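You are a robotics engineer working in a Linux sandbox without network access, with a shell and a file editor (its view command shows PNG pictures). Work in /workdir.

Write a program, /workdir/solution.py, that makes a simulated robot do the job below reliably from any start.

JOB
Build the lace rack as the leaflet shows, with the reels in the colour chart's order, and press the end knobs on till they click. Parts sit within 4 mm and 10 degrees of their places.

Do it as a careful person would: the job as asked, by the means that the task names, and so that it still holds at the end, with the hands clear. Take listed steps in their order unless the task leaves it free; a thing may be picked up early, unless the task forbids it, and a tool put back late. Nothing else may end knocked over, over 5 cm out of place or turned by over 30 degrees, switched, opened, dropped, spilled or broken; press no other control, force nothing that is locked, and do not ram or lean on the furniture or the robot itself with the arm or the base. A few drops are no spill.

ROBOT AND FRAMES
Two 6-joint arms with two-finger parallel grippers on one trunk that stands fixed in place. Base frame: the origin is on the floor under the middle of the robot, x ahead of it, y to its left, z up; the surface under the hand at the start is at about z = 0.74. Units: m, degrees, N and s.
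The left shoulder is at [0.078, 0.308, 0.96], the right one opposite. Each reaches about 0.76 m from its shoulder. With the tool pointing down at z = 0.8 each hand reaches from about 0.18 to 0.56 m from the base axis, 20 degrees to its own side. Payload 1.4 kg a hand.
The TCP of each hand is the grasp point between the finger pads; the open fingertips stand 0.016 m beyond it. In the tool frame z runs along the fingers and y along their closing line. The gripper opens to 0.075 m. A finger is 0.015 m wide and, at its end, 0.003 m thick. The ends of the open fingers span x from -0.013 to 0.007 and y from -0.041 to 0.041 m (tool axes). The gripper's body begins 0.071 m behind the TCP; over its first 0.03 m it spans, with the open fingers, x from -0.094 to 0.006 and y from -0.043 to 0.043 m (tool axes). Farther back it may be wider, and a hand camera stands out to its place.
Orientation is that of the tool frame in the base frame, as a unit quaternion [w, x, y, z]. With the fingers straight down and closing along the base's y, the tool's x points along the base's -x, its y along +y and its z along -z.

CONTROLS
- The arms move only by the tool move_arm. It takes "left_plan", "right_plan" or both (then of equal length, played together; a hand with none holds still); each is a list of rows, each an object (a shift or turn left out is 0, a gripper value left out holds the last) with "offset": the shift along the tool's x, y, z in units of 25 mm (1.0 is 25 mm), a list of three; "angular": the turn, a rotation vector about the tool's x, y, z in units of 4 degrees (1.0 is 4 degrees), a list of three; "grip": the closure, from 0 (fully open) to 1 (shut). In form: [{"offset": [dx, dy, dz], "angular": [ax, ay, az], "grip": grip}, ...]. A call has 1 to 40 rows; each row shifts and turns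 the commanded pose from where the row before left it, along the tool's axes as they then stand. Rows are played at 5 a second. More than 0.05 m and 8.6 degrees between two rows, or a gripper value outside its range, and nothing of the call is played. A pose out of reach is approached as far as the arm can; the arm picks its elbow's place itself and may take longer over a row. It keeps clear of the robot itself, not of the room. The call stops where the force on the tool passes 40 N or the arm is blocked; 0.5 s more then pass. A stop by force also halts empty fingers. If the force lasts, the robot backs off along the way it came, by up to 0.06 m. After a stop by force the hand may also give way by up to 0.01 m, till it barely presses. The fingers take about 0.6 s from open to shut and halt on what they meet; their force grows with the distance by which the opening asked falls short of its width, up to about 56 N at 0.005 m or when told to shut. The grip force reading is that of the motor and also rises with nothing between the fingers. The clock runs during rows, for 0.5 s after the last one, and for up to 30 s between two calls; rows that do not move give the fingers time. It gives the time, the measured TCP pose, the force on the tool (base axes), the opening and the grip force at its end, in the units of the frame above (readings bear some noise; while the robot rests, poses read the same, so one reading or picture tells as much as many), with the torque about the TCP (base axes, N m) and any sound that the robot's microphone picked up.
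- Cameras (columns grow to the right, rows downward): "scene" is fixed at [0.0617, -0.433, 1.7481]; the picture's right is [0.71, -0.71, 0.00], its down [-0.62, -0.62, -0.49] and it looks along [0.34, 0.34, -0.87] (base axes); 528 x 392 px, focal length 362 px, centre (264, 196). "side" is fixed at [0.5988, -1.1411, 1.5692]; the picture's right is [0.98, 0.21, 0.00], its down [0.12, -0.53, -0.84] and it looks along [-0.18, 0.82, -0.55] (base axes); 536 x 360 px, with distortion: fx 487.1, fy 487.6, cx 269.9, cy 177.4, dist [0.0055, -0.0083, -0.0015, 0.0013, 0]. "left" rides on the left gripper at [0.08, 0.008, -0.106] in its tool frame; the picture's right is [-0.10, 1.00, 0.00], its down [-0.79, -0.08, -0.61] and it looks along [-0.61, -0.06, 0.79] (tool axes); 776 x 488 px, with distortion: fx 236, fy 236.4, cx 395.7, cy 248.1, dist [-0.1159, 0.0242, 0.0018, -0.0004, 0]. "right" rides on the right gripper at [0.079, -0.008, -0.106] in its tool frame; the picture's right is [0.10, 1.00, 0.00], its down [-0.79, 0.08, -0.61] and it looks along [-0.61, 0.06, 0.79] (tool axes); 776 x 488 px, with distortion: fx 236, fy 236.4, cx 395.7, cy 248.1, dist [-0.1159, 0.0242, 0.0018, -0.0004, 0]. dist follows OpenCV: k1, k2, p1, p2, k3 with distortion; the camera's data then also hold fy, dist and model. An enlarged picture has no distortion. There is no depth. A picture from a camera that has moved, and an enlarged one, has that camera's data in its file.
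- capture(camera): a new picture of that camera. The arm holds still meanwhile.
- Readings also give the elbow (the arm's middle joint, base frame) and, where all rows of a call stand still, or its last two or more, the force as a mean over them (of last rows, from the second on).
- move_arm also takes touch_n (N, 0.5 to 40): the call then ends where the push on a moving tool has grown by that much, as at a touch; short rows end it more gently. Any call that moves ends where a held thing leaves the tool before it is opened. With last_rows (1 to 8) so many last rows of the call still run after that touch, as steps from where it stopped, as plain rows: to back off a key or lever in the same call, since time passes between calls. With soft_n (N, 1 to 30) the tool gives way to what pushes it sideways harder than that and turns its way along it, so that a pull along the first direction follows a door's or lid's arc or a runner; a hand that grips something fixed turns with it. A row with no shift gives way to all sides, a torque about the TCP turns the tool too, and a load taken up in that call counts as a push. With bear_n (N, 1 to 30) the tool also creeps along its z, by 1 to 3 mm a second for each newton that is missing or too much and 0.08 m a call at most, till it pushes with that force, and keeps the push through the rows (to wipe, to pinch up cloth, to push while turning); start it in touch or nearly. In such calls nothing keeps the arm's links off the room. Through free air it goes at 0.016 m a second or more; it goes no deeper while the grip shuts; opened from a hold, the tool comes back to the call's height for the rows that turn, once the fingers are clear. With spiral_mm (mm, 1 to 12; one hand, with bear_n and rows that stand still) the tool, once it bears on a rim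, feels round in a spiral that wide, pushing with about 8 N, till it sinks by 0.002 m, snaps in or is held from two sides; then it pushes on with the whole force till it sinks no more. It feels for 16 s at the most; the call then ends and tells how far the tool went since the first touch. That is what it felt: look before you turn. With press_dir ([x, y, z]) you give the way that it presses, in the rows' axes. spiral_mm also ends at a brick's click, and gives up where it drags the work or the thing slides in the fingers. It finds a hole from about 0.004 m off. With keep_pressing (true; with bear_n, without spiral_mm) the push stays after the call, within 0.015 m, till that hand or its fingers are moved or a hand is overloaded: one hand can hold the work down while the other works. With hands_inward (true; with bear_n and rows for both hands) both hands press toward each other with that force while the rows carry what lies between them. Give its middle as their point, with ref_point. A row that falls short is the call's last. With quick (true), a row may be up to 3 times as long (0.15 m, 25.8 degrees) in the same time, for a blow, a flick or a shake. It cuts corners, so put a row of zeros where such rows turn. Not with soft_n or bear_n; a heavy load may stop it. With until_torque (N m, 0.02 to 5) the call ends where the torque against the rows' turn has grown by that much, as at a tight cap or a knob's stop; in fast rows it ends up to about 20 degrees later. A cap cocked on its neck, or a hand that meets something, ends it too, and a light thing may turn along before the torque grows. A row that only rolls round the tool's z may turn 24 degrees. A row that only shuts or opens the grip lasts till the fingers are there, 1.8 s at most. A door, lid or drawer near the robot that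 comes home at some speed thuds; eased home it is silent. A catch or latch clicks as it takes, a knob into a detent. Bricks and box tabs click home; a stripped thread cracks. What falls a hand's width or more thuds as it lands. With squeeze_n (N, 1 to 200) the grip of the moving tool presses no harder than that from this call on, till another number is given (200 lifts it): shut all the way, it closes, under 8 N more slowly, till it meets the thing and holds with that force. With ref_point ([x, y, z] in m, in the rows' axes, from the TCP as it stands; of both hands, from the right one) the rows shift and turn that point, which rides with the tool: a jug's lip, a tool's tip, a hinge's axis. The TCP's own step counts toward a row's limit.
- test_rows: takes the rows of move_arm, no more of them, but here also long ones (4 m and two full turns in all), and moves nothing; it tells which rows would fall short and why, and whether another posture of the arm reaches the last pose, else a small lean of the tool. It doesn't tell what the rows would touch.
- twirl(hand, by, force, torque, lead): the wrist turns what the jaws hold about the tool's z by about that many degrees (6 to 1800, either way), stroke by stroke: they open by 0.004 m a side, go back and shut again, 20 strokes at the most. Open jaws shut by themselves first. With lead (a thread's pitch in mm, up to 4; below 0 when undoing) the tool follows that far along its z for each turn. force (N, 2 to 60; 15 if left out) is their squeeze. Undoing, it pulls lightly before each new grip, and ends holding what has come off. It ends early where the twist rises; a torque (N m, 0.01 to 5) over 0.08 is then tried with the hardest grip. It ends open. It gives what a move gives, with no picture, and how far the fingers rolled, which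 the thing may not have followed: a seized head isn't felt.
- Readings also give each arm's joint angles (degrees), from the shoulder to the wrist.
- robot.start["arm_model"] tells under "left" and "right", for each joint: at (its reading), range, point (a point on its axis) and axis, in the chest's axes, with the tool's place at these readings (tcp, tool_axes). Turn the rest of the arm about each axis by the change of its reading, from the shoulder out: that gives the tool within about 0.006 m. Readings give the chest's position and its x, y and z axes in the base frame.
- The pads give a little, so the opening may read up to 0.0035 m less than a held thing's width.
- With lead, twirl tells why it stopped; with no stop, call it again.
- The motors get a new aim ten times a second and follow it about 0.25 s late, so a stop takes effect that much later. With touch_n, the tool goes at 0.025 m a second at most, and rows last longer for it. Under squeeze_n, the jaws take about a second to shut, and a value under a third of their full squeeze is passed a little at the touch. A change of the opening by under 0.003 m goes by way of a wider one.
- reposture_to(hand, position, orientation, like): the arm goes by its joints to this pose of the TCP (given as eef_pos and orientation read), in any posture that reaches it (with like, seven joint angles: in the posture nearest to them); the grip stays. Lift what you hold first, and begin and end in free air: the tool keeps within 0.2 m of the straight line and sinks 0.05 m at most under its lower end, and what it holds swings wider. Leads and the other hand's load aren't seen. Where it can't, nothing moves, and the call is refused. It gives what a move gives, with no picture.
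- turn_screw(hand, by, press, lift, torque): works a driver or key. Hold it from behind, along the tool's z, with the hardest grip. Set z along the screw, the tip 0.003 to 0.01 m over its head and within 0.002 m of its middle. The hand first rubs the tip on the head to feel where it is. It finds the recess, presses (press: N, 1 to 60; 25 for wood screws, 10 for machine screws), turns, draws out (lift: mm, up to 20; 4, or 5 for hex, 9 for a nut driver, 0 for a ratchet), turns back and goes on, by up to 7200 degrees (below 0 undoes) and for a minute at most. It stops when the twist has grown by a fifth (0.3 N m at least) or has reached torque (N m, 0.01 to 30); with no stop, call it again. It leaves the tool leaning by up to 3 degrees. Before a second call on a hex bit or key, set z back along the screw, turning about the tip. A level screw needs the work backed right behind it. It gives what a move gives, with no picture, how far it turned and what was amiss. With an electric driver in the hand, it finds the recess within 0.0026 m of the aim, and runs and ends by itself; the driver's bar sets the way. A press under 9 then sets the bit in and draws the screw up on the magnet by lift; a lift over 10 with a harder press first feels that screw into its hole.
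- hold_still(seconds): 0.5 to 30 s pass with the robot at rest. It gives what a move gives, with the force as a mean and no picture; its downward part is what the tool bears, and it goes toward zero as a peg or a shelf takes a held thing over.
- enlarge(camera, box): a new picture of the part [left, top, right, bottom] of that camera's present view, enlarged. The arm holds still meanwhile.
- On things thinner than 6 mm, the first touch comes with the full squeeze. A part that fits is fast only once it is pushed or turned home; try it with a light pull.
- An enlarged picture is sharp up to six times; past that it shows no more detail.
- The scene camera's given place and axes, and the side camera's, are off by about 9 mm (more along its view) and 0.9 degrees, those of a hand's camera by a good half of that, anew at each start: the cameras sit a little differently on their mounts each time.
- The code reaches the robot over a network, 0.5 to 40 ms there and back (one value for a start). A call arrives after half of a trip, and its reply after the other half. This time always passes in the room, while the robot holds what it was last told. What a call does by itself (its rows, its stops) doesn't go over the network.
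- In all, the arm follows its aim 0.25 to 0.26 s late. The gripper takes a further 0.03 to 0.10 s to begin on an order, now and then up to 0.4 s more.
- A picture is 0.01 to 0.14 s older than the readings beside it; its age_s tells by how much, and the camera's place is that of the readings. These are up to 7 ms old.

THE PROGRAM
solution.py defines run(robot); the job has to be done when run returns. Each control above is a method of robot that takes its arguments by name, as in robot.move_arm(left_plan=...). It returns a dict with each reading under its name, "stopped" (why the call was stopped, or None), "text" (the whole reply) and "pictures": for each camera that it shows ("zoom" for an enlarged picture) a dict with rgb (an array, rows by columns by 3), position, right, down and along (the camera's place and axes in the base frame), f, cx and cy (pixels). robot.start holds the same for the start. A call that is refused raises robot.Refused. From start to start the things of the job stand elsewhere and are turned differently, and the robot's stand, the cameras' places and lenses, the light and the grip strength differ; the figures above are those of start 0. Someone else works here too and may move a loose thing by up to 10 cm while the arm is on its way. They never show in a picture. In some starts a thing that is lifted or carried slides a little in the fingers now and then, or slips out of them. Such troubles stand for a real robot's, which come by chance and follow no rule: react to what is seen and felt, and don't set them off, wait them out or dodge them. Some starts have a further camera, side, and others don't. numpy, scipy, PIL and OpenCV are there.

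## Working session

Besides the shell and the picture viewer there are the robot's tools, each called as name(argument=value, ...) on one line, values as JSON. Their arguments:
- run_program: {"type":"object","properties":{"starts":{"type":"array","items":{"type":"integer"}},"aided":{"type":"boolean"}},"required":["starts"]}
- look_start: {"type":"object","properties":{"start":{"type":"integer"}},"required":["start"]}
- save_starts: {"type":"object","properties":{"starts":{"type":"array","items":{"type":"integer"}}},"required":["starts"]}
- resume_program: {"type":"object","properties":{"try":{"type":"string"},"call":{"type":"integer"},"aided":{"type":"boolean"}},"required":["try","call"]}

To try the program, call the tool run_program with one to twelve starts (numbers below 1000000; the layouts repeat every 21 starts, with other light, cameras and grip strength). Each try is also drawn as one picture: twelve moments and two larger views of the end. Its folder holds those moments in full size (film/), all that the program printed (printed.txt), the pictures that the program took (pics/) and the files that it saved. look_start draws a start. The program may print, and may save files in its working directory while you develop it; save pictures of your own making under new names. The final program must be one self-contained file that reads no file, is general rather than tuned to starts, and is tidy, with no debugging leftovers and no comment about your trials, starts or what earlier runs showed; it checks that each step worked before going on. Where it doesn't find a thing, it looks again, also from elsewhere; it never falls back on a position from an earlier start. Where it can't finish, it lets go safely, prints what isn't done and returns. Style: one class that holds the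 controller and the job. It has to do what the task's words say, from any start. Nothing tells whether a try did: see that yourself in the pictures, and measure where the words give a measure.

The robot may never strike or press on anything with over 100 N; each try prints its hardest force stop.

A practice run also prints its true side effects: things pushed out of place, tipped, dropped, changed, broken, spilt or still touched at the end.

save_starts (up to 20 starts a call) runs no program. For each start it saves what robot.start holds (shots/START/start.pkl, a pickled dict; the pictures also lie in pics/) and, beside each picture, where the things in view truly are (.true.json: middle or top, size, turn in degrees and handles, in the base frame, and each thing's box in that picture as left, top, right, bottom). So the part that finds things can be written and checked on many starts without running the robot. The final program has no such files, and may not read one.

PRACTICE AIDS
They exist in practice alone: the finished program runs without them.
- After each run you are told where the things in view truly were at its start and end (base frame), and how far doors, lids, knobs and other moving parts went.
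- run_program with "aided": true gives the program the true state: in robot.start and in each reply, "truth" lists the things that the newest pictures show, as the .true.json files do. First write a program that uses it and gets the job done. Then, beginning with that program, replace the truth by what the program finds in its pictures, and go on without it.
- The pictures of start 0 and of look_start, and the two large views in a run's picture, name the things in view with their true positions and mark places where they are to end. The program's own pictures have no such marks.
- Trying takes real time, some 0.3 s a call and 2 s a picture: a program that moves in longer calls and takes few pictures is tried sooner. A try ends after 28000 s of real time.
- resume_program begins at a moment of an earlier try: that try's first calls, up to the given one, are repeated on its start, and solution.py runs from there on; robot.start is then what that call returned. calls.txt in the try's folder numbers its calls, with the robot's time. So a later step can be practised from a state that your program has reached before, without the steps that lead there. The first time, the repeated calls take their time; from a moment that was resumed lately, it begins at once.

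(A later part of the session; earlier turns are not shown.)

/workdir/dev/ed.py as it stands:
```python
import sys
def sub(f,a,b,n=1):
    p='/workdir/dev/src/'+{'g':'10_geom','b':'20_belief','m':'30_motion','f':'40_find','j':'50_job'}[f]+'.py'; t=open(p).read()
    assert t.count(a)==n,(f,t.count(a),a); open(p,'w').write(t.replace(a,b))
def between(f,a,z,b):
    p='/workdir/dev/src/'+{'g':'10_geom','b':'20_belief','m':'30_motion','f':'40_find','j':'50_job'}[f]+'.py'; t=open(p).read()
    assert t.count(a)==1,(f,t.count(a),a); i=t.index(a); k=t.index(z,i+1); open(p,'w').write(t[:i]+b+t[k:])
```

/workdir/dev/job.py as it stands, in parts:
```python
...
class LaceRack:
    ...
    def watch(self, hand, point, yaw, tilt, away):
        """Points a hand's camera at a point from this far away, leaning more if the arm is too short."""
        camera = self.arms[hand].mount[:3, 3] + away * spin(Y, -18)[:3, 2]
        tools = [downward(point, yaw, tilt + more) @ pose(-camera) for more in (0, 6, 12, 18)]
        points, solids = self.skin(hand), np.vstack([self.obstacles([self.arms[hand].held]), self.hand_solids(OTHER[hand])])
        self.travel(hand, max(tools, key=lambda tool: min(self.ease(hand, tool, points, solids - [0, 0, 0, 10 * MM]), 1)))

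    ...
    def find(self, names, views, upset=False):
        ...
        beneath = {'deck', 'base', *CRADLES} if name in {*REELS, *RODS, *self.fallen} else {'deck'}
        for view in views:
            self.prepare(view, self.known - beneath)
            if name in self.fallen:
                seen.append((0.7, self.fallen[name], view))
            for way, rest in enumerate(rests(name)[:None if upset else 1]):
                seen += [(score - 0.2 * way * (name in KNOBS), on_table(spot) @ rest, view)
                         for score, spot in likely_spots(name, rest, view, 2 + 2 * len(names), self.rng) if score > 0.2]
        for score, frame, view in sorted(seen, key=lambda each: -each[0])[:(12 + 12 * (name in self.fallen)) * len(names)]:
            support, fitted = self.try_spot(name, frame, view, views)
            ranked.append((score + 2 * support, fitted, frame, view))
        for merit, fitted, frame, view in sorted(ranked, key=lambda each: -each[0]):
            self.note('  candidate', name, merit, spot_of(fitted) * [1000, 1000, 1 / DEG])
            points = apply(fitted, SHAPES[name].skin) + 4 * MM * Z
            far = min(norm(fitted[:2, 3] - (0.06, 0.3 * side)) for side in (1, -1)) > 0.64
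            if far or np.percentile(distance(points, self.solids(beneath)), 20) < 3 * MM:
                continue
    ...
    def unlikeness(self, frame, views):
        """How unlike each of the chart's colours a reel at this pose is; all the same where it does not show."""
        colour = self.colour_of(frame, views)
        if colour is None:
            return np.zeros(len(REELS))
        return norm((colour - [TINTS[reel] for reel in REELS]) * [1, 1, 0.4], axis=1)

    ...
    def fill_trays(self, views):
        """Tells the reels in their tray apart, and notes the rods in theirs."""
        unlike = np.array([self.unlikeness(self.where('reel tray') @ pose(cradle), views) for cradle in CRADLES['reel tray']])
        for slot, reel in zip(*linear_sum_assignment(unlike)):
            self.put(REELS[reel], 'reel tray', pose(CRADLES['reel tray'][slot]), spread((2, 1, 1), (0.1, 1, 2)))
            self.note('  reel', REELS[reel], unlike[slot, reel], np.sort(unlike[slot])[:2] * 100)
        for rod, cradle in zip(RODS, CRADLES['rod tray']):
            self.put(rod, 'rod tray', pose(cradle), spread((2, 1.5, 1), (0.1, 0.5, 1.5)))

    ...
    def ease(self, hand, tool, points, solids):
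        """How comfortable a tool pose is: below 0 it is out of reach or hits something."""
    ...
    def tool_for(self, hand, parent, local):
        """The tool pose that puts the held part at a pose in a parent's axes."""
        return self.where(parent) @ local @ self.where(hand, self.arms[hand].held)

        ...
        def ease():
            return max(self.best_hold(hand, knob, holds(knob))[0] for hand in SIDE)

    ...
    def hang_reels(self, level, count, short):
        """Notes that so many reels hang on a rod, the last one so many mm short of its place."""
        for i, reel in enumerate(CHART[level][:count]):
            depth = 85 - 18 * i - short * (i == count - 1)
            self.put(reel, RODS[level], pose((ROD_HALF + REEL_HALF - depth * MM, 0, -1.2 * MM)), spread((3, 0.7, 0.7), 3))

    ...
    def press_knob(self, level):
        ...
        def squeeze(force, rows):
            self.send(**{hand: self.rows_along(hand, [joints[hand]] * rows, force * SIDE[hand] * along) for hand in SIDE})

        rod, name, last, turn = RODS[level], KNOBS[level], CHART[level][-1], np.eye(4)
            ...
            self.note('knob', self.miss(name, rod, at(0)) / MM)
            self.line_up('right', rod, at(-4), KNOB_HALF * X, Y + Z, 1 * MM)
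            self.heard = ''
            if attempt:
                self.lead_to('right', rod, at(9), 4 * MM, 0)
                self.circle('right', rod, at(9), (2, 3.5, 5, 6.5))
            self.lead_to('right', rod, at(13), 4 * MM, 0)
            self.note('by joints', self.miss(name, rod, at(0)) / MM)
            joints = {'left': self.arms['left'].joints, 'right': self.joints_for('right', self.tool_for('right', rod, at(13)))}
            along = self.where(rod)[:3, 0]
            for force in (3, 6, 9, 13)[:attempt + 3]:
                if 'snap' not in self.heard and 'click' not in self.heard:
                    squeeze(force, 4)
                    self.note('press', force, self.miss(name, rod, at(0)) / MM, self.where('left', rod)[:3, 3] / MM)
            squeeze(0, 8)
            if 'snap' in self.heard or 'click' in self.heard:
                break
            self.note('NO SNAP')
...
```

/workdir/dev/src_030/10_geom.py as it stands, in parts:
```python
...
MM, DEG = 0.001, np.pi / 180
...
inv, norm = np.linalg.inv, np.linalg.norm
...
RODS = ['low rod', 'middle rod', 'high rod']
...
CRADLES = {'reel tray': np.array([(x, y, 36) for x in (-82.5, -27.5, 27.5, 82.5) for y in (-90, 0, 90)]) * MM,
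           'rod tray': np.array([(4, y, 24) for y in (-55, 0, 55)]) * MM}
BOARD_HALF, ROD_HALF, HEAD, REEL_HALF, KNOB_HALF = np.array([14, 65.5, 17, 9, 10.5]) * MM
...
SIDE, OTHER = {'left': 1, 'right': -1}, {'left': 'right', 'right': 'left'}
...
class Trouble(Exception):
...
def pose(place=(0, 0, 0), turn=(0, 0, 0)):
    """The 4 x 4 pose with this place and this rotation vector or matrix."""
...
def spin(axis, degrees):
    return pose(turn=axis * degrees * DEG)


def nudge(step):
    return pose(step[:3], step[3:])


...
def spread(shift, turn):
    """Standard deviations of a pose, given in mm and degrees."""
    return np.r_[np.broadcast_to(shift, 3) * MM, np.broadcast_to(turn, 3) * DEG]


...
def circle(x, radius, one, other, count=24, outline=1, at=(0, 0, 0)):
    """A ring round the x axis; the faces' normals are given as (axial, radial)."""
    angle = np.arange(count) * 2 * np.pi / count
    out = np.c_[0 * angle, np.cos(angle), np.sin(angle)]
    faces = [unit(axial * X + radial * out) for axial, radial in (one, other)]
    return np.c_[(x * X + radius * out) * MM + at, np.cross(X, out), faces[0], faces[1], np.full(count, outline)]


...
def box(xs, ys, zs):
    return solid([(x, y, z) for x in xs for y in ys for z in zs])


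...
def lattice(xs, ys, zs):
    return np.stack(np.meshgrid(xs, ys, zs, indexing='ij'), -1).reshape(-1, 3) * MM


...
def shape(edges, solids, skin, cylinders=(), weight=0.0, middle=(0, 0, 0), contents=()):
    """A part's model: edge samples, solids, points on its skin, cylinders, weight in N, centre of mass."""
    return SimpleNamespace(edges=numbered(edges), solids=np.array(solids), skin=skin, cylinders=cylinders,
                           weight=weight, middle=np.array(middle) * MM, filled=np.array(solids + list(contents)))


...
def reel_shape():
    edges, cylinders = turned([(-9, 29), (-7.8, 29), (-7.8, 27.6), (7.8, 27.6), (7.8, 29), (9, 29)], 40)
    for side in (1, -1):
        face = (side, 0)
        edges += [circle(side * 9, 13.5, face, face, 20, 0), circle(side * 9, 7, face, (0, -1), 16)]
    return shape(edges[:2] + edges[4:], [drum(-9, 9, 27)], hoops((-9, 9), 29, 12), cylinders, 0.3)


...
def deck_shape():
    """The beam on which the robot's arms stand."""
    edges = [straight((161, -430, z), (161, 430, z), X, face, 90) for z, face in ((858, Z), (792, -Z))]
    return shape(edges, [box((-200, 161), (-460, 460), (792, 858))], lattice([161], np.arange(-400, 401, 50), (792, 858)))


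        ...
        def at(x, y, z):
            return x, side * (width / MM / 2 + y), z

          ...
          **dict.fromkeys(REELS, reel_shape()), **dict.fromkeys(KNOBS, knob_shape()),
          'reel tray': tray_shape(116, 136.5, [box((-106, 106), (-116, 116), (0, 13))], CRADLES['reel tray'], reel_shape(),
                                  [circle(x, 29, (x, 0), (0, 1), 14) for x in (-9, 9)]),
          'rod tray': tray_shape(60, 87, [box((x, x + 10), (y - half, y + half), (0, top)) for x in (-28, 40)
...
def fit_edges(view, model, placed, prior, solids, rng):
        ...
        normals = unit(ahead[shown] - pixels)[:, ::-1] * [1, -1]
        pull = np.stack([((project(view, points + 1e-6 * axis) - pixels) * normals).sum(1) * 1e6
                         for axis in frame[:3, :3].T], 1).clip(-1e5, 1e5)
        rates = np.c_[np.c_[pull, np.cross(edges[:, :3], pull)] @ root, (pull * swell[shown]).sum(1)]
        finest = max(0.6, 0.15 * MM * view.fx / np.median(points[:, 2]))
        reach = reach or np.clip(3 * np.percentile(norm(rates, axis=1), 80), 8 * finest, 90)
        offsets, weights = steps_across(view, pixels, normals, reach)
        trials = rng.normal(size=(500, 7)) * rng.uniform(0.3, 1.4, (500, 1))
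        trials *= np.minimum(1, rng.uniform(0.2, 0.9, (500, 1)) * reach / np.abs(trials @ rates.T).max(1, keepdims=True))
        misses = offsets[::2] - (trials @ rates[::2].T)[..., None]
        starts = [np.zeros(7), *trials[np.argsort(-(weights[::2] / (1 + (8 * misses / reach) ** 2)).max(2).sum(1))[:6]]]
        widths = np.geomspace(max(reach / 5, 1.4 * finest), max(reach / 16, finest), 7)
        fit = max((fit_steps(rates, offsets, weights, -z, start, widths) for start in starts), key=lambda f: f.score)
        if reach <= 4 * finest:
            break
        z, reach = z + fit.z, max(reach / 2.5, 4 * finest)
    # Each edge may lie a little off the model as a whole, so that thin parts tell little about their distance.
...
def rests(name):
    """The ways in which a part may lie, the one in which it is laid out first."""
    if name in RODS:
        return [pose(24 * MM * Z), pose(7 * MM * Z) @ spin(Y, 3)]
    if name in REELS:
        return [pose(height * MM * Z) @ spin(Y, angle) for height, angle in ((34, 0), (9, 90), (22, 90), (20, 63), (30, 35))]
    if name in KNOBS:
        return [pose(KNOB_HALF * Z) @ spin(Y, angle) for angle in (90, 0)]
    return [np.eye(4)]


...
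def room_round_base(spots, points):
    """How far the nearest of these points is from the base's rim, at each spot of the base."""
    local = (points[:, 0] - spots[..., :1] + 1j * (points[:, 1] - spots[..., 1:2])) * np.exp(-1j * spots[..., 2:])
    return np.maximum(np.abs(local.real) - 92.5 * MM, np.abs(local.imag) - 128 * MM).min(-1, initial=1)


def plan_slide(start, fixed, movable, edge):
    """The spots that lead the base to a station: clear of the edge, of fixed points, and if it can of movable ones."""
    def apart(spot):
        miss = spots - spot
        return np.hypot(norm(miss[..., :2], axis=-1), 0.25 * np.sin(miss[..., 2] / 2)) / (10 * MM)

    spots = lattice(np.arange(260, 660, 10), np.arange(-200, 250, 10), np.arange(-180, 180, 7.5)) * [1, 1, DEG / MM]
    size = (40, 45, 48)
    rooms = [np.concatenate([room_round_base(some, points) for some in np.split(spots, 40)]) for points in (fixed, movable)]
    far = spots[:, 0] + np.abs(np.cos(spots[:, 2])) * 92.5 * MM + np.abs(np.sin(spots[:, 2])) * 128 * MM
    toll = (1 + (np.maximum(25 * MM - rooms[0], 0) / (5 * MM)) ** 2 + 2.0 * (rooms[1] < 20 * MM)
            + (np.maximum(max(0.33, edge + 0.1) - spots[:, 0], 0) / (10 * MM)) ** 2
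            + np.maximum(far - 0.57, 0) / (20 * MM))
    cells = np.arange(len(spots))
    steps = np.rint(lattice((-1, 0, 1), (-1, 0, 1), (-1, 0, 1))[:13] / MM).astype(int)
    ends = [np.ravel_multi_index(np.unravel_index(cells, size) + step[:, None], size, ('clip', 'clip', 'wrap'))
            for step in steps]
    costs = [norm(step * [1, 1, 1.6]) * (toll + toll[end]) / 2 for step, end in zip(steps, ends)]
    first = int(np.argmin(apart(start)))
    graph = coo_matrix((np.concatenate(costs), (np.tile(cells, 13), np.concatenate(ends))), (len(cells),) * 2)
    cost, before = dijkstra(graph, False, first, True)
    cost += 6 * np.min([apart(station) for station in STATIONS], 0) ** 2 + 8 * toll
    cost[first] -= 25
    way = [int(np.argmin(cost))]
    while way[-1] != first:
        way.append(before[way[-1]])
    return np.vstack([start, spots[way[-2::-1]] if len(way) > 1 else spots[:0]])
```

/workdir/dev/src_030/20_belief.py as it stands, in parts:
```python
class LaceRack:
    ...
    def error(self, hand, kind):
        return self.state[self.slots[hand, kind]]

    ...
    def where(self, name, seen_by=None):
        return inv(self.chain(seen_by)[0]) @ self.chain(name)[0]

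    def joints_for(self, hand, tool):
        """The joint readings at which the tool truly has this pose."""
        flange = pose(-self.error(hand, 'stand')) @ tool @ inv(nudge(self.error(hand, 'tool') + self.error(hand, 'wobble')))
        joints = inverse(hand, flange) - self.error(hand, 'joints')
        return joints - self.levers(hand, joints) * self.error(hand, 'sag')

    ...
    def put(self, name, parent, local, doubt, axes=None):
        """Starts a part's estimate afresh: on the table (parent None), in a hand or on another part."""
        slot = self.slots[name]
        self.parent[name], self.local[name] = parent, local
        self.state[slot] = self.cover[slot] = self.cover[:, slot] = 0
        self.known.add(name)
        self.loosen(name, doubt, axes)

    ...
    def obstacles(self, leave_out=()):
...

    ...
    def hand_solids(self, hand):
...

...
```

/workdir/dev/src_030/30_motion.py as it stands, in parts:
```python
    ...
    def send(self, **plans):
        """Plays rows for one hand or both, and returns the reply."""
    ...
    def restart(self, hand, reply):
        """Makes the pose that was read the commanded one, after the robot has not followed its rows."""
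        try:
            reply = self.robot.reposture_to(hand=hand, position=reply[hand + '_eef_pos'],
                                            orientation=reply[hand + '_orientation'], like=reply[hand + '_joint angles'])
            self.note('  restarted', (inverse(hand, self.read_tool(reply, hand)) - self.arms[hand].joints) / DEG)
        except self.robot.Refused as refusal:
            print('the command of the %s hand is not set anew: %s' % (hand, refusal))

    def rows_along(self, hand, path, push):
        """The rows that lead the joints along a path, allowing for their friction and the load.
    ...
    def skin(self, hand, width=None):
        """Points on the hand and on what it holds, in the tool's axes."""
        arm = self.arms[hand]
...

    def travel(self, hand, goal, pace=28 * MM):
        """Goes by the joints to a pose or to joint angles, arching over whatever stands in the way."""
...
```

```bash
cd /workdir/dev; cat > /tmp/tidy.py <<'EOF'
import sys; sys.path.insert(0,'/workdir/dev')
from ed import *
P='/workdir/dev/src/'
open(P+'10_geom.py','a').write('\n\n')
open(P+'20_belief.py','a').write('\n')
t=open(P+'30_motion.py').read(); open(P+'30_motion.py','w').write(t.rstrip('\n')+'\n')
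sub('g',"""    return shape(edges, [box((-200, 161), (-460, 460), (792, 858))], lattice([161], np.arange(-400, 401, 50), (792, 858)))""",
"""    skin = lattice([161], np.arange(-400, 401, 50), (792, 858))
    return shape(edges, [box((-200, 161), (-460, 460), (792, 858))], skin)""")
sub('g',"""CRADLES['reel tray'], reel_shape(),
                                  [circle(""","""CRADLES['reel tray'],
                                  reel_shape(), [circle(""")
sub('g',"""        trials *= np.minimum(1, rng.uniform(0.2, 0.9, (500, 1)) * reach / np.abs(trials @ rates.T).max(1, keepdims=True))""",
"""        farthest = np.abs(trials @ rates.T).max(1, keepdims=True)
        trials *= np.minimum(1, rng.uniform(0.2, 0.9, (500, 1)) * reach / farthest)""")
sub('g',"""        return [pose(height * MM * Z) @ spin(Y, angle) for height, angle in ((34, 0), (9, 90), (22, 90), (20, 63), (30, 35))]""",
"""        return [pose(height * MM * Z) @ spin(Y, angle)
                for height, angle in ((34, 0), (9, 90), (22, 90), (20, 63), (30, 35))]""")
sub('g',"""    rooms = [np.concatenate([room_round_base(some, points) for some in np.split(spots, 40)]) for points in (fixed, movable)]""",
"""    rooms = [np.concatenate([room_round_base(some, points) for some in np.split(spots, 40)])
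             for points in (fixed, movable)]""")
sub('b',"""        flange = pose(-self.error(hand, 'stand')) @ tool @ inv(nudge(self.error(hand, 'tool') + self.error(hand, 'wobble')))
""","""        offset = nudge(self.error(hand, 'tool') + self.error(hand, 'wobble'))
        flange = pose(-self.error(hand, 'stand')) @ tool @ inv(offset)
""")
sub('m',"""            reply = self.robot.reposture_to(hand=hand, position=reply[hand + '_eef_pos'],
                                            orientation=reply[hand + '_orientation'], like=reply[hand + '_joint angles'])""",
"""            self.robot.reposture_to(hand=hand, position=reply[hand + '_eef_pos'],
                                    orientation=reply[hand + '_orientation'], like=reply[hand + '_joint angles'])""") if False else None
sub('f',"""        points, solids = self.skin(hand), np.vstack([self.obstacles([self.arms[hand].held]), self.hand_solids(OTHER[hand])])
        self.travel(hand, max(tools, key=lambda tool: min(self.ease(hand, tool, points, solids - [0, 0, 0, 10 * MM]), 1)))""",
"""        solids = np.vstack([self.obstacles([self.arms[hand].held]), self.hand_solids(OTHER[hand])]) - [0, 0, 0, 10 * MM]
        points = self.skin(hand)
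        self.travel(hand, max(tools, key=lambda tool: min(self.ease(hand, tool, points, solids), 1)))""")
sub('f',"""        for score, frame, view in sorted(seen, key=lambda each: -each[0])[:(12 + 12 * (name in self.fallen)) * len(names)]:""",
"""        seen.sort(key=lambda each: -each[0])
        for score, frame, view in seen[:(24 if name in self.fallen else 12) * len(names)]:""")
sub('f',"""        unlike = np.array([self.unlikeness(self.where('reel tray') @ pose(cradle), views) for cradle in CRADLES['reel tray']])""",
"""        tray = self.where('reel tray')
        unlike = np.array([self.unlikeness(tray @ pose(cradle), views) for cradle in CRADLES['reel tray']])""")
sub('j',"""            self.put(reel, RODS[level], pose((ROD_HALF + REEL_HALF - depth * MM, 0, -1.2 * MM)), spread((3, 0.7, 0.7), 3))""",
"""            place = pose((ROD_HALF + REEL_HALF - depth * MM, 0, -1.2 * MM))
            self.put(reel, RODS[level], place, spread((3, 0.7, 0.7), 3))""")
sub('j',"""            self.send(**{hand: self.rows_along(hand, [joints[hand]] * rows, force * SIDE[hand] * along) for hand in SIDE})""",
"""            self.send(**{hand: self.rows_along(hand, [joints[hand]] * rows, force * SIDE[hand] * along)
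                         for hand in SIDE})""")
sub('j',"""            joints = {'left': self.arms['left'].joints, 'right': self.joints_for('right', self.tool_for('right', rod, at(13)))}""",
"""            joints = {'left': self.arms['left'].joints,
                      'right': self.joints_for('right', self.tool_for('right', rod, at(13)))}""")
EOF
python3 /tmp/tidy.py; grep -n -A10 "def restart" src/30_motion.py; grep -n "# dev" src/*.py | head -20
```

```text
36:    def restart(self, hand, reply):
37-        """Makes the pose that was read the commanded one, after the robot has not followed its rows."""
38-        try:
39-            reply = self.robot.reposture_to(hand=hand, position=reply[hand + '_eef_pos'],
40-                                            orientation=reply[hand + '_orientation'], like=reply[hand + '_joint angles'])
41-            self.note('  restarted', (inverse(hand, self.read_tool(reply, hand)) - self.arms[hand].joints) / DEG)
42-        except self.robot.Refused as refusal:
43-            print('the command of the %s hand is not set anew: %s' % (hand, refusal))
44-
45-    def rows_along(self, hand, path, push):
46-        """The rows that lead the joints along a path, allowing for their friction and the load.
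src/10_geom.py:490:    fat = (z[6] + fit.z[6] + 2 * fit.z[7]) * SWELL / MM  # dev
```

```bash
cd /workdir/dev; cat > /tmp/tidy2.py <<'EOF'
import sys; sys.path.insert(0,'/workdir/dev')
from ed import *
between('m',"            reply = self.robot.reposture_to(","        except self.robot.Refused","""            self.robot.reposture_to(hand=hand, position=reply[hand + '_eef_pos'],
                                    orientation=reply[hand + '_orientation'], like=reply[hand + '_joint angles'])
""")
EOF
python3 /tmp/tidy2.py; python3 build.py final; awk 'length>120{print FILENAME":"FNR": "length": "$0}' ../solution.py; grep -nE "note|debug|INJECT|truth|pickle|open\(" ../solution.py; python3 - <<'EOF'
import ast,re
t=open('/workdir/solution.py').read(); tr=ast.parse(t)
names=[n.name for n in ast.walk(tr) if isinstance(n,ast.FunctionDef)]+[x.id for n in tr.body if isinstance(n,ast.Assign) for tt in n.targets for x in ast.walk(tt) if isinstance(x,ast.Name)]+[a.asname or a.name for n in tr.body if isinstance(n,(ast.Import,ast.ImportFrom)) for a in n.names]
print([n for n in names if len(re.findall(r'\b'+n+r'\b',t))<2])
print([i for i,l in enumerate(t.split('\n')) if l.rstrip()!=l], t.count('\n\n\n\n'), re.findall(r'\n\n\n +\S.*',t))
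EOF
PYTHONPATH=.:$PYTHONPATH timeout 500 python3 mock.py '(3,)' 2>&1 | tail -5
```

```text
1242:        """Makes sure that the reel in a close picture has the colour that is wanted, and else notes which it is."""
1254:        """Tells the reels in their tray apart, and notes the rods in theirs."""
['__init__']
[] 0 []
The lace rack is built.
3 t 711 cpu 48 ing the parts:park lee 0; k275,-60
```

```bash
cd /workdir; cp solution.py dev/solution_030_final.py; rm -rf dev/src_030; cp -r dev/src dev/src_030
```

```text
(no output)
```

run_program(starts=[247,248,249,250,251,252,253,254,255,256,257,258])

```text
start 247: the program ran to its end; ended at 990 s after 675 calls; force stops 0; side effects: none; picture: runs/030_start247/film.png
truly, at the start (base frame, m): rack base middle [0.455, 0.089, 0.757], turned -151.0 degrees; stepped upright middle [0.498, 0.547, 0.824], turned -101.0 degrees; brass rod middle [0.509, 0.383, 0.764], turned 2.0 degrees; lace reel middle [0.573, -0.251, 0.776], turned 90.0 degrees; lace reel middle [0.567, -0.36, 0.776], turned 90.0 degrees; lace reel middle [0.394, -0.24, 0.776], turned 91.0 degrees; lace reel middle [0.387, -0.349, 0.776], turned 90.0 degrees; brass rod middle [0.565, 0.386, 0.764], turned -177.0 degrees; lace reel middle [0.39, -0.295, 0.776], turned 90.0 degrees; lace reel middle [0.487, -0.19, 0.776], turned 90.0 degrees; lace reel middle [0.48, -0.3, 0.776], turned 90.0 degrees; lace reel middle [0.477, -0.355, 0.776], turned 90.0 degrees; brass rod middle [0.619, 0.388, 0.764], turned 2.0 degrees; lace reel middle [0.397, -0.185, 0.776], turned 90.0 degrees; lace reel middle [0.57, -0.306, 0.776], turned 90.0 degrees; lace reel middle [0.483, -0.245, 0.776], turned 90.0 degrees
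truly, at the end (base frame, m): rack base middle [0.372, 0.06, 0.757], turned -101.0 degrees; stepped upright middle [0.38, 0.106, 0.836], turned -101.0 degrees; brass rod middle [0.3, 0.088, 0.818], turned -1.0 degrees; lace reel middle [0.302, 0.096, 0.817], turned 78.0 degrees; lace reel middle [0.298, 0.078, 0.817], turned 77.0 degrees; lace reel middle [0.295, 0.06, 0.816], turned 77.0 degrees; lace reel middle [0.292, 0.042, 0.815], turned 78.0 degrees; brass rod middle [0.374, 0.074, 0.853], turned 159.0 degrees; lace reel middle [0.375, 0.082, 0.853], turned -6.0 degrees; lace reel middle [0.371, 0.064, 0.852], turned 77.0 degrees; lace reel middle [0.368, 0.047, 0.851], turned -6.0 degrees; lace reel middle [0.365, 0.029, 0.85], turned -7.0 degrees; brass rod middle [0.448, 0.06, 0.888], turned -1.0 degrees; lace reel middle [0.449, 0.068, 0.887], turned -6.0 degrees; lace reel middle [0.446, 0.05, 0.887], turned -6.0 degrees; lace reel middle [0.443, 0.032, 0.886], turned -6.0 degrees
the high rod: the high rod is not home
The lace rack is built.

start 248: the program ran to its end; ended at 968 s after 686 calls; force stops 0; side effects: none; picture: runs/030_start248/film.png
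truly, at the start (base frame, m): rack base middle [0.308, 0.006, 0.757], turned 174.0 degrees; stepped upright middle [0.402, 0.48, 0.824], turned -109.0 degrees; brass rod middle [0.41, 0.267, 0.764], turned -15.0 degrees; lace reel middle [0.474, -0.3, 0.776], turned 90.0 degrees; lace reel middle [0.466, -0.41, 0.776], turned 90.0 degrees; lace reel middle [0.294, -0.287, 0.776], turned 92.0 degrees; lace reel middle [0.286, -0.396, 0.776], turned 90.0 degrees; brass rod middle [0.464, 0.253, 0.764], turned 165.0 degrees; lace reel middle [0.29, -0.342, 0.776], turned 90.0 degrees; lace reel middle [0.388, -0.239, 0.776], turned 90.0 degrees; lace reel middle [0.38, -0.348, 0.776], turned 90.0 degrees; lace reel middle [0.376, -0.403, 0.776], turned 90.0 degrees; brass rod middle [0.516, 0.24, 0.764], turned -15.0 degrees; lace reel middle [0.299, -0.232, 0.776], turned 90.0 degrees; lace reel middle [0.47, -0.355, 0.776], turned 90.0 degrees; lace reel middle [0.384, -0.294, 0.776], turned 90.0 degrees
truly, at the end (base frame, m): rack base middle [0.398, 0.011, 0.757], turned -111.0 degrees; stepped upright middle [0.415, 0.055, 0.836], turned -111.0 degrees; brass rod middle [0.332, 0.052, 0.818], turned -12.0 degrees; lace reel middle [0.335, 0.059, 0.817], turned 66.0 degrees; lace reel middle [0.328, 0.042, 0.817], turned 23.0 degrees; lace reel middle [0.321, 0.025, 0.816], turned -5.0 degrees; lace reel middle [0.315, 0.009, 0.815], turned -17.0 degrees; brass rod middle [0.402, 0.024, 0.853], turned -11.0 degrees; lace reel middle [0.405, 0.031, 0.852], turned -17.0 degrees; lace reel middle [0.399, 0.015, 0.852], turned -17.0 degrees; lace reel middle [0.392, -0.002, 0.851], turned -17.0 degrees; lace reel middle [0.386, -0.019, 0.85], turned -16.0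 degrees; brass rod middle [0.472, -0.003, 0.888], turned -12.0 degrees; lace reel middle [0.475, 0.004, 0.887], turned -21.0 degrees; lace reel middle [0.468, -0.013, 0.887], turned -18.0 degrees; lace reel middle [0.462, -0.03, 0.886], turned -18.0 degrees
The lace rack is built.

start 249: the program ran to its end; ended at 992 s after 673 calls; force stops 0; side effects: none; picture: runs/030_start249/film.png
truly, at the start (base frame, m): rack base middle [0.565, -0.053, 0.757], turned 4.0 degrees; stepped upright middle [0.514, 0.37, 0.824], turned -84.0 degrees; brass rod middle [0.463, 0.246, 0.764], turned 0.0 degrees; lace reel middle [0.536, -0.414, 0.776], turned 90.0 degrees; lace reel middle [0.514, -0.522, 0.776], turned 90.0 degrees; lace reel middle [0.36, -0.377, 0.776], turned 90.0 degrees; lace reel middle [0.338, -0.485, 0.776], turned 90.0 degrees; brass rod middle [0.519, 0.245, 0.764], turned 180.0 degrees; lace reel middle [0.349, -0.431, 0.776], turned 90.0 degrees; lace reel middle [0.459, -0.342, 0.776], turned 90.0 degrees; lace reel middle [0.437, -0.449, 0.776], turned 90.0 degrees; lace reel middle [0.426, -0.503, 0.776], turned 90.0 degrees; brass rod middle [0.573, 0.245, 0.764], turned 0.0 degrees; lace reel middle [0.371, -0.323, 0.776], turned 90.0 degrees; lace reel middle [0.525, -0.468, 0.776], turned 90.0 degrees; lace reel middle [0.448, -0.395, 0.776], turned 90.0 degrees
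truly, at the end (base frame, m): rack base middle [0.401, -0.005, 0.757], turned -103.0 degrees; stepped upright middle [0.411, 0.041, 0.836], turned -103.0 degrees; brass rod middle [0.33, 0.025, 0.818], turned -2.0 degrees; lace reel middle [0.332, 0.033, 0.817], turned 77.0 degrees; lace reel middle [0.328, 0.015, 0.817], turned 76.0 degrees; lace reel middle [0.324, -0.002, 0.816], turned -7.0 degrees; lace reel middle [0.32, -0.02, 0.815], turned 79.0 degrees; brass rod middle [0.403, 0.009, 0.853], turned 157.0 degrees; lace reel middle [0.405, 0.017, 0.852], turned -8.0 degrees; lace reel middle [0.401, -0.001, 0.852], turned 79.0 degrees; lace reel middle [0.397, -0.019, 0.851], turned 79.0 degrees; lace reel middle [0.393, -0.036, 0.85], turned 77.0 degrees; brass rod middle [0.477, -0.008, 0.888], turned -2.0 degrees; lace reel middle [0.479, 0.001, 0.887], turned -8.0 degrees; lace reel middle [0.474, -0.017, 0.887], turned 76.0 degrees; lace reel middle [0.471, -0.035, 0.886], turned -8.0 degrees
The lace rack is built.

start 250: the program ran to its end; ended at 1046 s after 719 calls; force stops 0; side effects: none; picture: runs/030_start250/film.png
truly, at the start (base frame, m): rack base middle [0.515, -0.101, 0.757], turned 71.0 degrees; stepped upright middle [0.385, 0.319, 0.824], turned -94.0 degrees; brass rod middle [0.458, 0.197, 0.764], turned 4.0 degrees; lace reel middle [0.517, -0.369, 0.776], turned 0.0 degrees; lace reel middle [0.503, -0.478, 0.776], turned 0.0 degrees; lace reel middle [0.338, -0.346, 0.776], turned 0.0 degrees; lace reel middle [0.325, -0.456, 0.776], turned 0.0 degrees; brass rod middle [0.514, 0.2, 0.764], turned -176.0 degrees; lace reel middle [0.332, -0.401, 0.776], turned 0.0 degrees; lace reel middle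 [0.435, -0.303, 0.776], turned 0.0 degrees; lace reel middle [0.421, -0.412, 0.776], turned 0.0 degrees; lace reel middle [0.414, -0.467, 0.776], turned 0.0 degrees; brass rod middle [0.568, 0.204, 0.764], turned 4.0 degrees; lace reel middle [0.345, -0.292, 0.776], turned 0.0 degrees; lace reel middle [0.51, -0.423, 0.776], turned 0.0 degrees; lace reel middle [0.428, -0.358, 0.776], turned 0.0 degrees
truly, at the end (base frame, m): rack base middle [0.397, -0.016, 0.757], turned -109.0 degrees; stepped upright middle [0.412, 0.028, 0.836], turned -109.0 degrees; brass rod middle [0.331, 0.022, 0.818], turned -6.0 degrees; lace reel middle [0.334, 0.029, 0.817], turned 72.0 degrees; lace reel middle [0.328, 0.012, 0.816], turned 72.0 degrees; lace reel middle [0.322, -0.005, 0.815], turned 72.0 degrees; lace reel middle [0.316, -0.022, 0.814], turned 72.0 degrees; brass rod middle [0.402, -0.004, 0.853], turned 147.0 degrees; lace reel middle [0.404, 0.004, 0.852], turned -14.0 degrees; lace reel middle [0.398, -0.013, 0.851], turned -14.0 degrees; lace reel middle [0.392, -0.03, 0.85], turned -11.0 degrees; lace reel middle [0.386, -0.047, 0.849], turned 8.0 degrees; brass rod middle [0.472, -0.029, 0.888], turned -6.0 degrees; lace reel middle [0.475, -0.022, 0.887], turned -13.0 degrees; lace reel middle [0.469, -0.039, 0.886], turned 3.0 degrees; lace reel middle [0.463, -0.056, 0.885], turned -13.0 degrees
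the upright: the arm stopped: stopped in row 12 (right hand): the arm was blocked; the commanded pose is now the measured one
The lace rack is built.

start 251: the program ran to its end; ended at 1014 s after 697 calls; force stops 0; side effects: none; picture: runs/030_start251/film.png
truly, at the start (base frame, m): rack base middle [0.452, 0.011, 0.757], turned -166.0 degrees; stepped upright middle [0.397, 0.441, 0.824], turned -97.0 degrees; brass rod middle [0.288, 0.321, 0.764], turned -27.0 degrees; lace reel middle [0.442, -0.332, 0.776], turned 90.0 degrees; lace reel middle [0.421, -0.44, 0.776], turned 90.0 degrees; lace reel middle [0.266, -0.297, 0.776], turned 90.0 degrees; lace reel middle [0.244, -0.404, 0.776], turned 90.0 degrees; brass rod middle [0.338, 0.295, 0.764], turned 153.0 degrees; lace reel middle [0.255, -0.351, 0.776], turned 90.0 degrees; lace reel middle [0.365, -0.26, 0.776], turned 90.0 degrees; lace reel middle [0.343, -0.368, 0.776], turned 90.0 degrees; lace reel middle [0.332, -0.422, 0.776], turned 90.0 degrees; brass rod middle [0.386, 0.271, 0.764], turned -27.0 degrees; lace reel middle [0.277, -0.243, 0.776], turned 90.0 degrees; lace reel middle [0.432, -0.386, 0.776], turned 90.0 degrees; lace reel middle [0.354, -0.314, 0.776], turned 90.0 degrees
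truly, at the end (base frame, m): rack base middle [0.387, 0.011, 0.757], turned -115.0 degrees; stepped upright middle [0.407, 0.053, 0.836], turned -115.0 degrees; brass rod middle [0.325, 0.055, 0.818], turned -14.0 degrees; lace reel middle [0.328, 0.062, 0.818], turned -16.0 degrees; lace reel middle [0.321, 0.045, 0.817], turned 68.0 degrees; lace reel middle [0.313, 0.029, 0.816], turned -20.0 degrees; lace reel middle [0.306, 0.012, 0.815], turned -20.0 degrees; brass rod middle [0.393, 0.023, 0.853], turned 144.0 degrees; lace reel middle [0.396, 0.03, 0.852], turned -23.0 degrees; lace reel middle [0.388, 0.014, 0.852], turned -20.0 degrees; lace reel middle [0.381, -0.003, 0.851], turned -20.0 degrees; lace reel middle [0.374, -0.019, 0.85], turned -20.0 degrees; brass rod middle [0.461, -0.008, 0.888], turned -22.0 degrees; lace reel middle [0.464, -0.001, 0.887], turned -21.0 degrees; lace reel middle [0.457, -0.018, 0.887], turned -21.0 degrees; lace reel middle [0.449, -0.034, 0.886], turned -21.0 degrees
The lace rack is built.

start 252: the program ran to its end; ended at 1299 s after 792 calls; force stops 0; side effects: none; picture: runs/030_start252/film.png
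truly, at the start (base frame, m): rack base middle [0.478, 0.057, 0.757], turned 29.0 degrees; stepped upright middle [0.452, 0.457, 0.824], turned -93.0 degrees; brass rod middle [0.445, 0.3, 0.764], turned 7.0 degrees; lace reel middle [0.572, -0.269, 0.776], turned 90.0 degrees; lace reel middle [0.573, -0.379, 0.776], turned 90.0 degrees; lace reel middle [0.392, -0.27, 0.776], turned 90.0 degrees; lace reel middle [0.393, -0.38, 0.776], turned 90.0 degrees; brass rod middle [0.501, 0.307, 0.764], turned -173.0 degrees; lace reel middle [0.392, -0.325, 0.776], turned 90.0 degrees; lace reel middle [0.482, -0.214, 0.776], turned 90.0 degrees; lace reel middle [0.482, -0.324, 0.776], turned 90.0 degrees; lace reel middle [0.483, -0.379, 0.776], turned 90.0 degrees; brass rod middle [0.554, 0.314, 0.764], turned 7.0 degrees; lace reel middle [0.392, -0.215, 0.776], turned 90.0 degrees; lace reel middle [0.572, -0.324, 0.776], turned 90.0 degrees; lace reel middle [0.482, -0.269, 0.776], turned 90.0 degrees
truly, at the end (base frame, m): rack base middle [0.396, 0.044, 0.757], turned -90.0 degrees; stepped upright middle [0.395, 0.091, 0.836], turned -90.0 degrees; brass rod middle [0.32, 0.058, 0.818], turned 171.0 degrees; lace reel middle [0.32, 0.066, 0.818], turned 176.0 degrees; lace reel middle [0.321, 0.048, 0.817], turned 92.0 degrees; lace reel middle [0.321, 0.029, 0.816], turned 91.0 degrees; lace reel middle [0.32, 0.011, 0.815], turned 89.0 degrees; brass rod middle [0.396, 0.058, 0.853], turned 170.0 degrees; lace reel middle [0.396, 0.066, 0.853], turned 89.0 degrees; lace reel middle [0.396, 0.048, 0.852], turned 89.0 degrees; lace reel middle [0.396, 0.03, 0.851], turned 92.0 degrees; lace reel middle [0.396, 0.012, 0.85], turned 7.0 degrees; brass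 rod middle [0.471, 0.058, 0.888], turned 9.0 degrees; lace reel middle [0.47, 0.066, 0.888], turned 4.0 degrees; lace reel middle [0.47, 0.048, 0.887], turned 19.0 degrees; lace reel middle [0.47, 0.03, 0.886], turned 4.0 degrees
the second knob: the arm stopped: stopped in row 9 (left hand): the arm was blocked (hand on something outside); the commanded pose is now the measured one
the second knob: the left hand falls short of its aim
the third knob: the left hand falls short of its aim
the third knob: the left hand falls short of its aim
the third knob: the left hand falls short of its aim
The lace rack is built.

start 253: the program ran to its end; ended at 954 s after 669 calls; force stops 0; side effects: none; picture: runs/030_start253/film.png
truly, at the start (base frame, m): rack base middle [0.427, 0.104, 0.757], turned -108.0 degrees; stepped upright middle [0.501, 0.532, 0.824], turned -99.0 degrees; brass rod middle [0.31, 0.331, 0.764], turned 28.0 degrees; lace reel middle [0.549, -0.217, 0.776], turned 0.0 degrees; lace reel middle [0.503, -0.318, 0.776], turned 0.0 degrees; lace reel middle [0.384, -0.143, 0.776], turned 0.0 degrees; lace reel middle [0.339, -0.244, 0.776], turned 0.0 degrees; brass rod middle [0.36, 0.357, 0.764], turned -152.0 degrees; lace reel middle [0.362, -0.194, 0.776], turned 0.0 degrees; lace reel middle [0.489, -0.13, 0.776], turned 0.0 degrees; lace reel middle [0.444, -0.231, 0.776], turned 0.0 degrees; lace reel middle [0.421, -0.281, 0.776], turned 0.0 degrees; brass rod middle [0.407, 0.382, 0.764], turned 28.0 degrees; lace reel middle [0.407, -0.093, 0.776], turned 0.0 degrees; lace reel middle [0.526, -0.268, 0.776], turned 0.0 degrees; lace reel middle [0.466, -0.18, 0.776], turned 0.0 degrees
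truly, at the end (base frame, m): rack base middle [0.376, 0.08, 0.757], turned -95.0 degrees; stepped upright middle [0.379, 0.127, 0.836], turned -95.0 degrees; brass rod middle [0.301, 0.101, 0.818], turned 5.0 degrees; lace reel middle [0.302, 0.109, 0.818], turned 83.0 degrees; lace reel middle [0.3, 0.091, 0.817], turned 82.0 degrees; lace reel middle [0.299, 0.073, 0.816], turned 82.0 degrees; lace reel middle [0.297, 0.054, 0.815], turned 83.0 degrees; brass rod middle [0.377, 0.095, 0.853], turned 166.0 degrees; lace reel middle [0.378, 0.102, 0.852], turned 0.0 degrees; lace reel middle [0.376, 0.084, 0.852], turned 85.0 degrees; lace reel middle [0.375, 0.066, 0.851], turned 0.0 degrees; lace reel middle [0.373, 0.048, 0.85], turned 86.0 degrees; brass rod middle [0.451, 0.088, 0.888], turned 5.0 degrees; lace reel middle [0.452, 0.096, 0.887], turned 0.0 degrees; lace reel middle [0.451, 0.078, 0.887], turned 87.0 degrees; lace reel middle [0.449, 0.06, 0.886], turned 0.0 degrees
The lace rack is built.

start 254: the program ran to its end; ended at 960 s after 679 calls; force stops 0; side effects: none; picture: runs/030_start254/film.png
truly, at the start (base frame, m): rack base middle [0.442, -0.061, 0.757], turned 1.0 degrees; stepped upright middle [0.424, 0.374, 0.824], turned -91.0 degrees; brass rod middle [0.404, 0.247, 0.764], turned 0.0 degrees; lace reel middle [0.433, -0.322, 0.776], turned 90.0 degrees; lace reel middle [0.422, -0.431, 0.776], turned 90.0 degrees; lace reel middle [0.254, -0.304, 0.776], turned 90.0 degrees; lace reel middle [0.243, -0.414, 0.776], turned 90.0 degrees; brass rod middle [0.46, 0.247, 0.764], turned -179.0 degrees; lace reel middle [0.248, -0.359, 0.776], turned 90.0 degrees; lace reel middle [0.349, -0.258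, 0.776], turned 90.0 degrees; lace reel middle [0.338, -0.368, 0.776], turned 90.0 degrees; lace reel middle [0.333, -0.423, 0.776], turned 90.0 degrees; brass rod middle [0.514, 0.247, 0.764], turned 0.0 degrees; lace reel middle [0.259, -0.249, 0.776], turned 90.0 degrees; lace reel middle [0.428, -0.377, 0.776], turned 90.0 degrees; lace reel middle [0.343, -0.313, 0.776], turned 90.0 degrees
truly, at the end (base frame, m): rack base middle [0.406, -0.022, 0.757], turned -101.0 degrees; stepped upright middle [0.414, 0.024, 0.836], turned -101.0 degrees; brass rod middle [0.334, 0.007, 0.818], turned -2.0 degrees; lace reel middle [0.336, 0.015, 0.818], turned 79.0 degrees; lace reel middle [0.333, -0.003, 0.817], turned 81.0 degrees; lace reel middle [0.329, -0.021, 0.816], turned -7.0 degrees; lace reel middle [0.325, -0.039, 0.815], turned 79.0 degrees; brass rod middle [0.408, -0.008, 0.853], turned 159.0 degrees; lace reel middle [0.409, 0.0, 0.853], turned -9.0 degrees; lace reel middle [0.406, -0.018, 0.852], turned -7.0 degrees; lace reel middle [0.402, -0.035, 0.851], turned -7.0 degrees; lace reel middle [0.399, -0.053, 0.85], turned 82.0 degrees; brass rod middle [0.481, -0.023, 0.888], turned -2.0 degrees; lace reel middle [0.483, -0.015, 0.887], turned -7.0 degrees; lace reel middle [0.48, -0.033, 0.887], turned -7.0 degrees; lace reel middle [0.476, -0.05, 0.886], turned -7.0 degrees
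the upright: the arm stopped: stopped in row 3 (right hand): the arm was blocked; the commanded pose is now the measured one
The lace rack is built.

start 255: the program ran to its end; ended at 934 s after 657 calls; force stops 0; side effects: none; picture: runs/030_start255/film.png
truly, at the start (base frame, m): rack base middle [0.43, 0.093, 0.757], turned -91.0 degrees; stepped upright middle [0.413, 0.52, 0.824], turned -96.0 degrees; brass rod middle [0.372, 0.302, 0.764], turned -15.0 degrees; lace reel middle [0.502, -0.168, 0.776], turned 0.0 degrees; lace reel middle [0.523, -0.276, 0.776], turned 0.0 degrees; lace reel middle [0.325, -0.201, 0.776], turned 0.0 degrees; lace reel middle [0.346, -0.309, 0.776], turned 0.0 degrees; brass rod middle [0.427, 0.288, 0.764], turned 166.0 degrees; lace reel middle [0.336, -0.255, 0.776], turned 0.0 degrees; lace reel middle [0.404, -0.131, 0.776], turned 0.0 degrees; lace reel middle [0.424, -0.239, 0.776], turned 0.0 degrees; lace reel middle [0.434, -0.293, 0.776], turned 0.0 degrees; brass rod middle [0.479, 0.274, 0.764], turned -15.0 degrees; lace reel middle [0.315, -0.147, 0.776], turned 0.0 degrees; lace reel middle [0.513, -0.222, 0.776], turned 0.0 degrees; lace reel middle [0.414, -0.185, 0.776], turned 0.0 degrees
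truly, at the end (base frame, m): rack base middle [0.376, 0.071, 0.757], turned -95.0 degrees; stepped upright middle [0.38, 0.118, 0.836], turned -95.0 degrees; brass rod middle [0.302, 0.091, 0.818], turned 4.0 degrees; lace reel middle [0.302, 0.099, 0.817], turned 84.0 degrees; lace reel middle [0.301, 0.081, 0.817], turned 86.0 degrees; lace reel middle [0.299, 0.063, 0.816], turned 85.0 degrees; lace reel middle [0.297, 0.045, 0.815], turned 87.0 degrees; brass rod middle [0.378, 0.085, 0.853], turned 175.0 degrees; lace reel middle [0.378, 0.092, 0.853], turned 26.0 degrees; lace reel middle [0.377, 0.074, 0.852], turned 46.0 degrees; lace reel middle [0.376, 0.056, 0.851], turned 82.0 degrees; lace reel middle [0.376, 0.039, 0.85], turned 173.0 degrees; brass rod middle [0.452, 0.079, 0.888], turned 5.0 degrees; lace reel middle [0.452, 0.086, 0.887], turned -1.0 degrees; lace reel middle [0.451, 0.069, 0.887], turned 86.0 degrees; lace reel middle [0.449, 0.051, 0.886], turned -1.0 degrees
The lace rack is built.

start 256: the program ran to its end; ended at 1035 s after 714 calls; force stops 0; side effects: none; picture: runs/030_start256/film.png
truly, at the start (base frame, m): rack base middle [0.404, 0.132, 0.757], turned 85.0 degrees; stepped upright middle [0.496, 0.577, 0.824], turned -71.0 degrees; brass rod middle [0.453, 0.407, 0.764], turned -8.0 degrees; lace reel middle [0.533, -0.175, 0.776], turned 90.0 degrees; lace reel middle [0.531, -0.285, 0.776], turned 90.0 degrees; lace reel middle [0.353, -0.172, 0.776], turned 90.0 degrees; lace reel middle [0.351, -0.282, 0.776], turned 90.0 degrees; brass rod middle [0.509, 0.399, 0.764], turned 172.0 degrees; lace reel middle [0.352, -0.227, 0.776], turned 90.0 degrees; lace reel middle [0.443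, -0.118, 0.776], turned 90.0 degrees; lace reel middle [0.442, -0.228, 0.776], turned 90.0 degrees; lace reel middle [0.441, -0.283, 0.776], turned 90.0 degrees; brass rod middle [0.562, 0.392, 0.764], turned -8.0 degrees; lace reel middle [0.353, -0.117, 0.776], turned 90.0 degrees; lace reel middle [0.532, -0.23, 0.776], turned 90.0 degrees; lace reel middle [0.443, -0.173, 0.776], turned 90.0 degrees
truly, at the end (base frame, m): rack base middle [0.37, 0.072, 0.757], turned -93.0 degrees; stepped upright middle [0.373, 0.119, 0.836], turned -93.0 degrees; brass rod middle [0.296, 0.091, 0.818], turned 165.0 degrees; lace reel middle [0.297, 0.098, 0.817], turned 85.0 degrees; lace reel middle [0.296, 0.08, 0.816], turned 86.0 degrees; lace reel middle [0.294, 0.063, 0.816], turned 85.0 degrees; lace reel middle [0.293, 0.045, 0.815], turned 84.0 degrees; brass rod middle [0.371, 0.086, 0.853], turned 166.0 degrees; lace reel middle [0.372, 0.094, 0.852], turned 2.0 degrees; lace reel middle [0.371, 0.076, 0.851], turned 1.0 degrees; lace reel middle [0.369, 0.058, 0.851], turned 86.0 degrees; lace reel middle [0.368, 0.04, 0.85], turned 86.0 degrees; brass rod middle [0.445, 0.081, 0.888], turned 165.0 degrees; lace reel middle [0.446, 0.089, 0.887], turned 1.0 degrees; lace reel middle [0.445, 0.071, 0.887], turned 7.0 degrees; lace reel middle [0.444, 0.053, 0.886], turned 1.0 degrees
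The lace rack is built.

start 257: the program ran to its end; ended at 1018 s after 681 calls; force stops 0; side effects: none; picture: runs/030_start257/film.png
truly, at the start (base frame, m): rack base middle [0.46, 0.096, 0.757], turned 83.0 degrees; stepped upright middle [0.54, 0.531, 0.824], turned -91.0 degrees; brass rod middle [0.521, 0.301, 0.764], turned 2.0 degrees; lace reel middle [0.608, -0.249, 0.776], turned 0.0 degrees; lace reel middle [0.585, -0.356, 0.776], turned 0.0 degrees; lace reel middle [0.433, -0.211, 0.776], turned 0.0 degrees; lace reel middle [0.409, -0.318, 0.776], turned 0.0 degrees; brass rod middle [0.577, 0.303, 0.764], turned -178.0 degrees; lace reel middle [0.421, -0.265, 0.776], turned 0.0 degrees; lace reel middle [0.532, -0.176, 0.776], turned 0.0 degrees; lace reel middle [0.509, -0.284, 0.776], turned 0.0 degrees; lace reel middle [0.497, -0.337, 0.776], turned 0.0 degrees; brass rod middle [0.631, 0.305, 0.764], turned 2.0 degrees; lace reel middle [0.444, -0.157, 0.776], turned 0.0 degrees; lace reel middle [0.597, -0.303, 0.776], turned 0.0 degrees; lace reel middle [0.52, -0.23, 0.776], turned 0.0 degrees
truly, at the end (base frame, m): rack base middle [0.374, 0.066, 0.757], turned -100.0 degrees; stepped upright middle [0.383, 0.112, 0.836], turned -100.0 degrees; brass rod middle [0.303, 0.093, 0.818], turned -1.0 degrees; lace reel middle [0.304, 0.101, 0.817], turned 78.0 degrees; lace reel middle [0.301, 0.083, 0.817], turned 79.0 degrees; lace reel middle [0.298, 0.065, 0.816], turned 79.0 degrees; lace reel middle [0.294, 0.048, 0.815], turned 77.0 degrees; brass rod middle [0.377, 0.079, 0.853], turned 159.0 degrees; lace reel middle [0.378, 0.087, 0.852], turned -6.0 degrees; lace reel middle [0.375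, 0.069, 0.852], turned 12.0 degrees; lace reel middle [0.372, 0.052, 0.851], turned -6.0 degrees; lace reel middle [0.368, 0.034, 0.85], turned 77.0 degrees; brass rod middle [0.451, 0.066, 0.888], turned 159.0 degrees; lace reel middle [0.452, 0.074, 0.888], turned -6.0 degrees; lace reel middle [0.449, 0.056, 0.887], turned -4.0 degrees; lace reel middle [0.446, 0.038, 0.886], turned 81.0 degrees
The lace rack is built.

start 258: the program ran to its end; ended at 1057 s after 737 calls; force stops 0; side effects: none; picture: runs/030_start258/film.png
truly, at the start (base frame, m): rack base middle [0.412, 0.119, 0.757], turned -180.0 degrees; stepped upright middle [0.46, 0.601, 0.824], turned -110.0 degrees; brass rod middle [0.524, 0.391, 0.764], turned -5.0 degrees; lace reel middle [0.572, -0.184, 0.776], turned 90.0 degrees; lace reel middle [0.54, -0.289, 0.776], turned 90.0 degrees; lace reel middle [0.399, -0.131, 0.776], turned 90.0 degrees; lace reel middle [0.367, -0.236, 0.776], turned 90.0 degrees; brass rod middle [0.58, 0.386, 0.764], turned 175.0 degrees; lace reel middle [0.383, -0.184, 0.776], turned 90.0 degrees; lace reel middle [0.501, -0.105, 0.776], turned 90.0 degrees; lace reel middle [0.469, -0.21, 0.776], turned 90.0 degrees; lace reel middle [0.453, -0.263, 0.776], turned 90.0 degrees; brass rod middle [0.634, 0.382, 0.764], turned -5.0 degrees; lace reel middle [0.415, -0.079, 0.776], turned 90.0 degrees; lace reel middle [0.556, -0.236, 0.776], turned 90.0 degrees; lace reel middle [0.485, -0.157, 0.776], turned 90.0 degrees
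truly, at the end (base frame, m): rack base middle [0.354, 0.091, 0.757], turned -99.0 degrees; stepped upright middle [0.362, 0.138, 0.836], turned -99.0 degrees; brass rod middle [0.282, 0.118, 0.818], turned 161.0 degrees; lace reel middle [0.284, 0.126, 0.818], turned 81.0 degrees; lace reel middle [0.281, 0.108, 0.817], turned 81.0 degrees; lace reel middle [0.278, 0.09, 0.816], turned 4.0 degrees; lace reel middle [0.275, 0.072, 0.815], turned 80.0 degrees; brass rod middle [0.357, 0.105, 0.853], turned 168.0 degrees; lace reel middle [0.358, 0.114, 0.853], turned -5.0 degrees; lace reel middle [0.355, 0.096, 0.852], turned 2.0 degrees; lace reel middle [0.352, 0.078, 0.851], turned -5.0 degrees; lace reel middle [0.349, 0.06, 0.85], turned -6.0 degrees; brass rod middle [0.43, 0.093, 0.888], turned 161.0 degrees; lace reel middle [0.431, 0.102, 0.888], turned -5.0 degrees; lace reel middle [0.428, 0.084, 0.887], turned -5.0 degrees; lace reel middle [0.426, 0.066, 0.886], turned -5.0 degrees
The lace rack is built.
```

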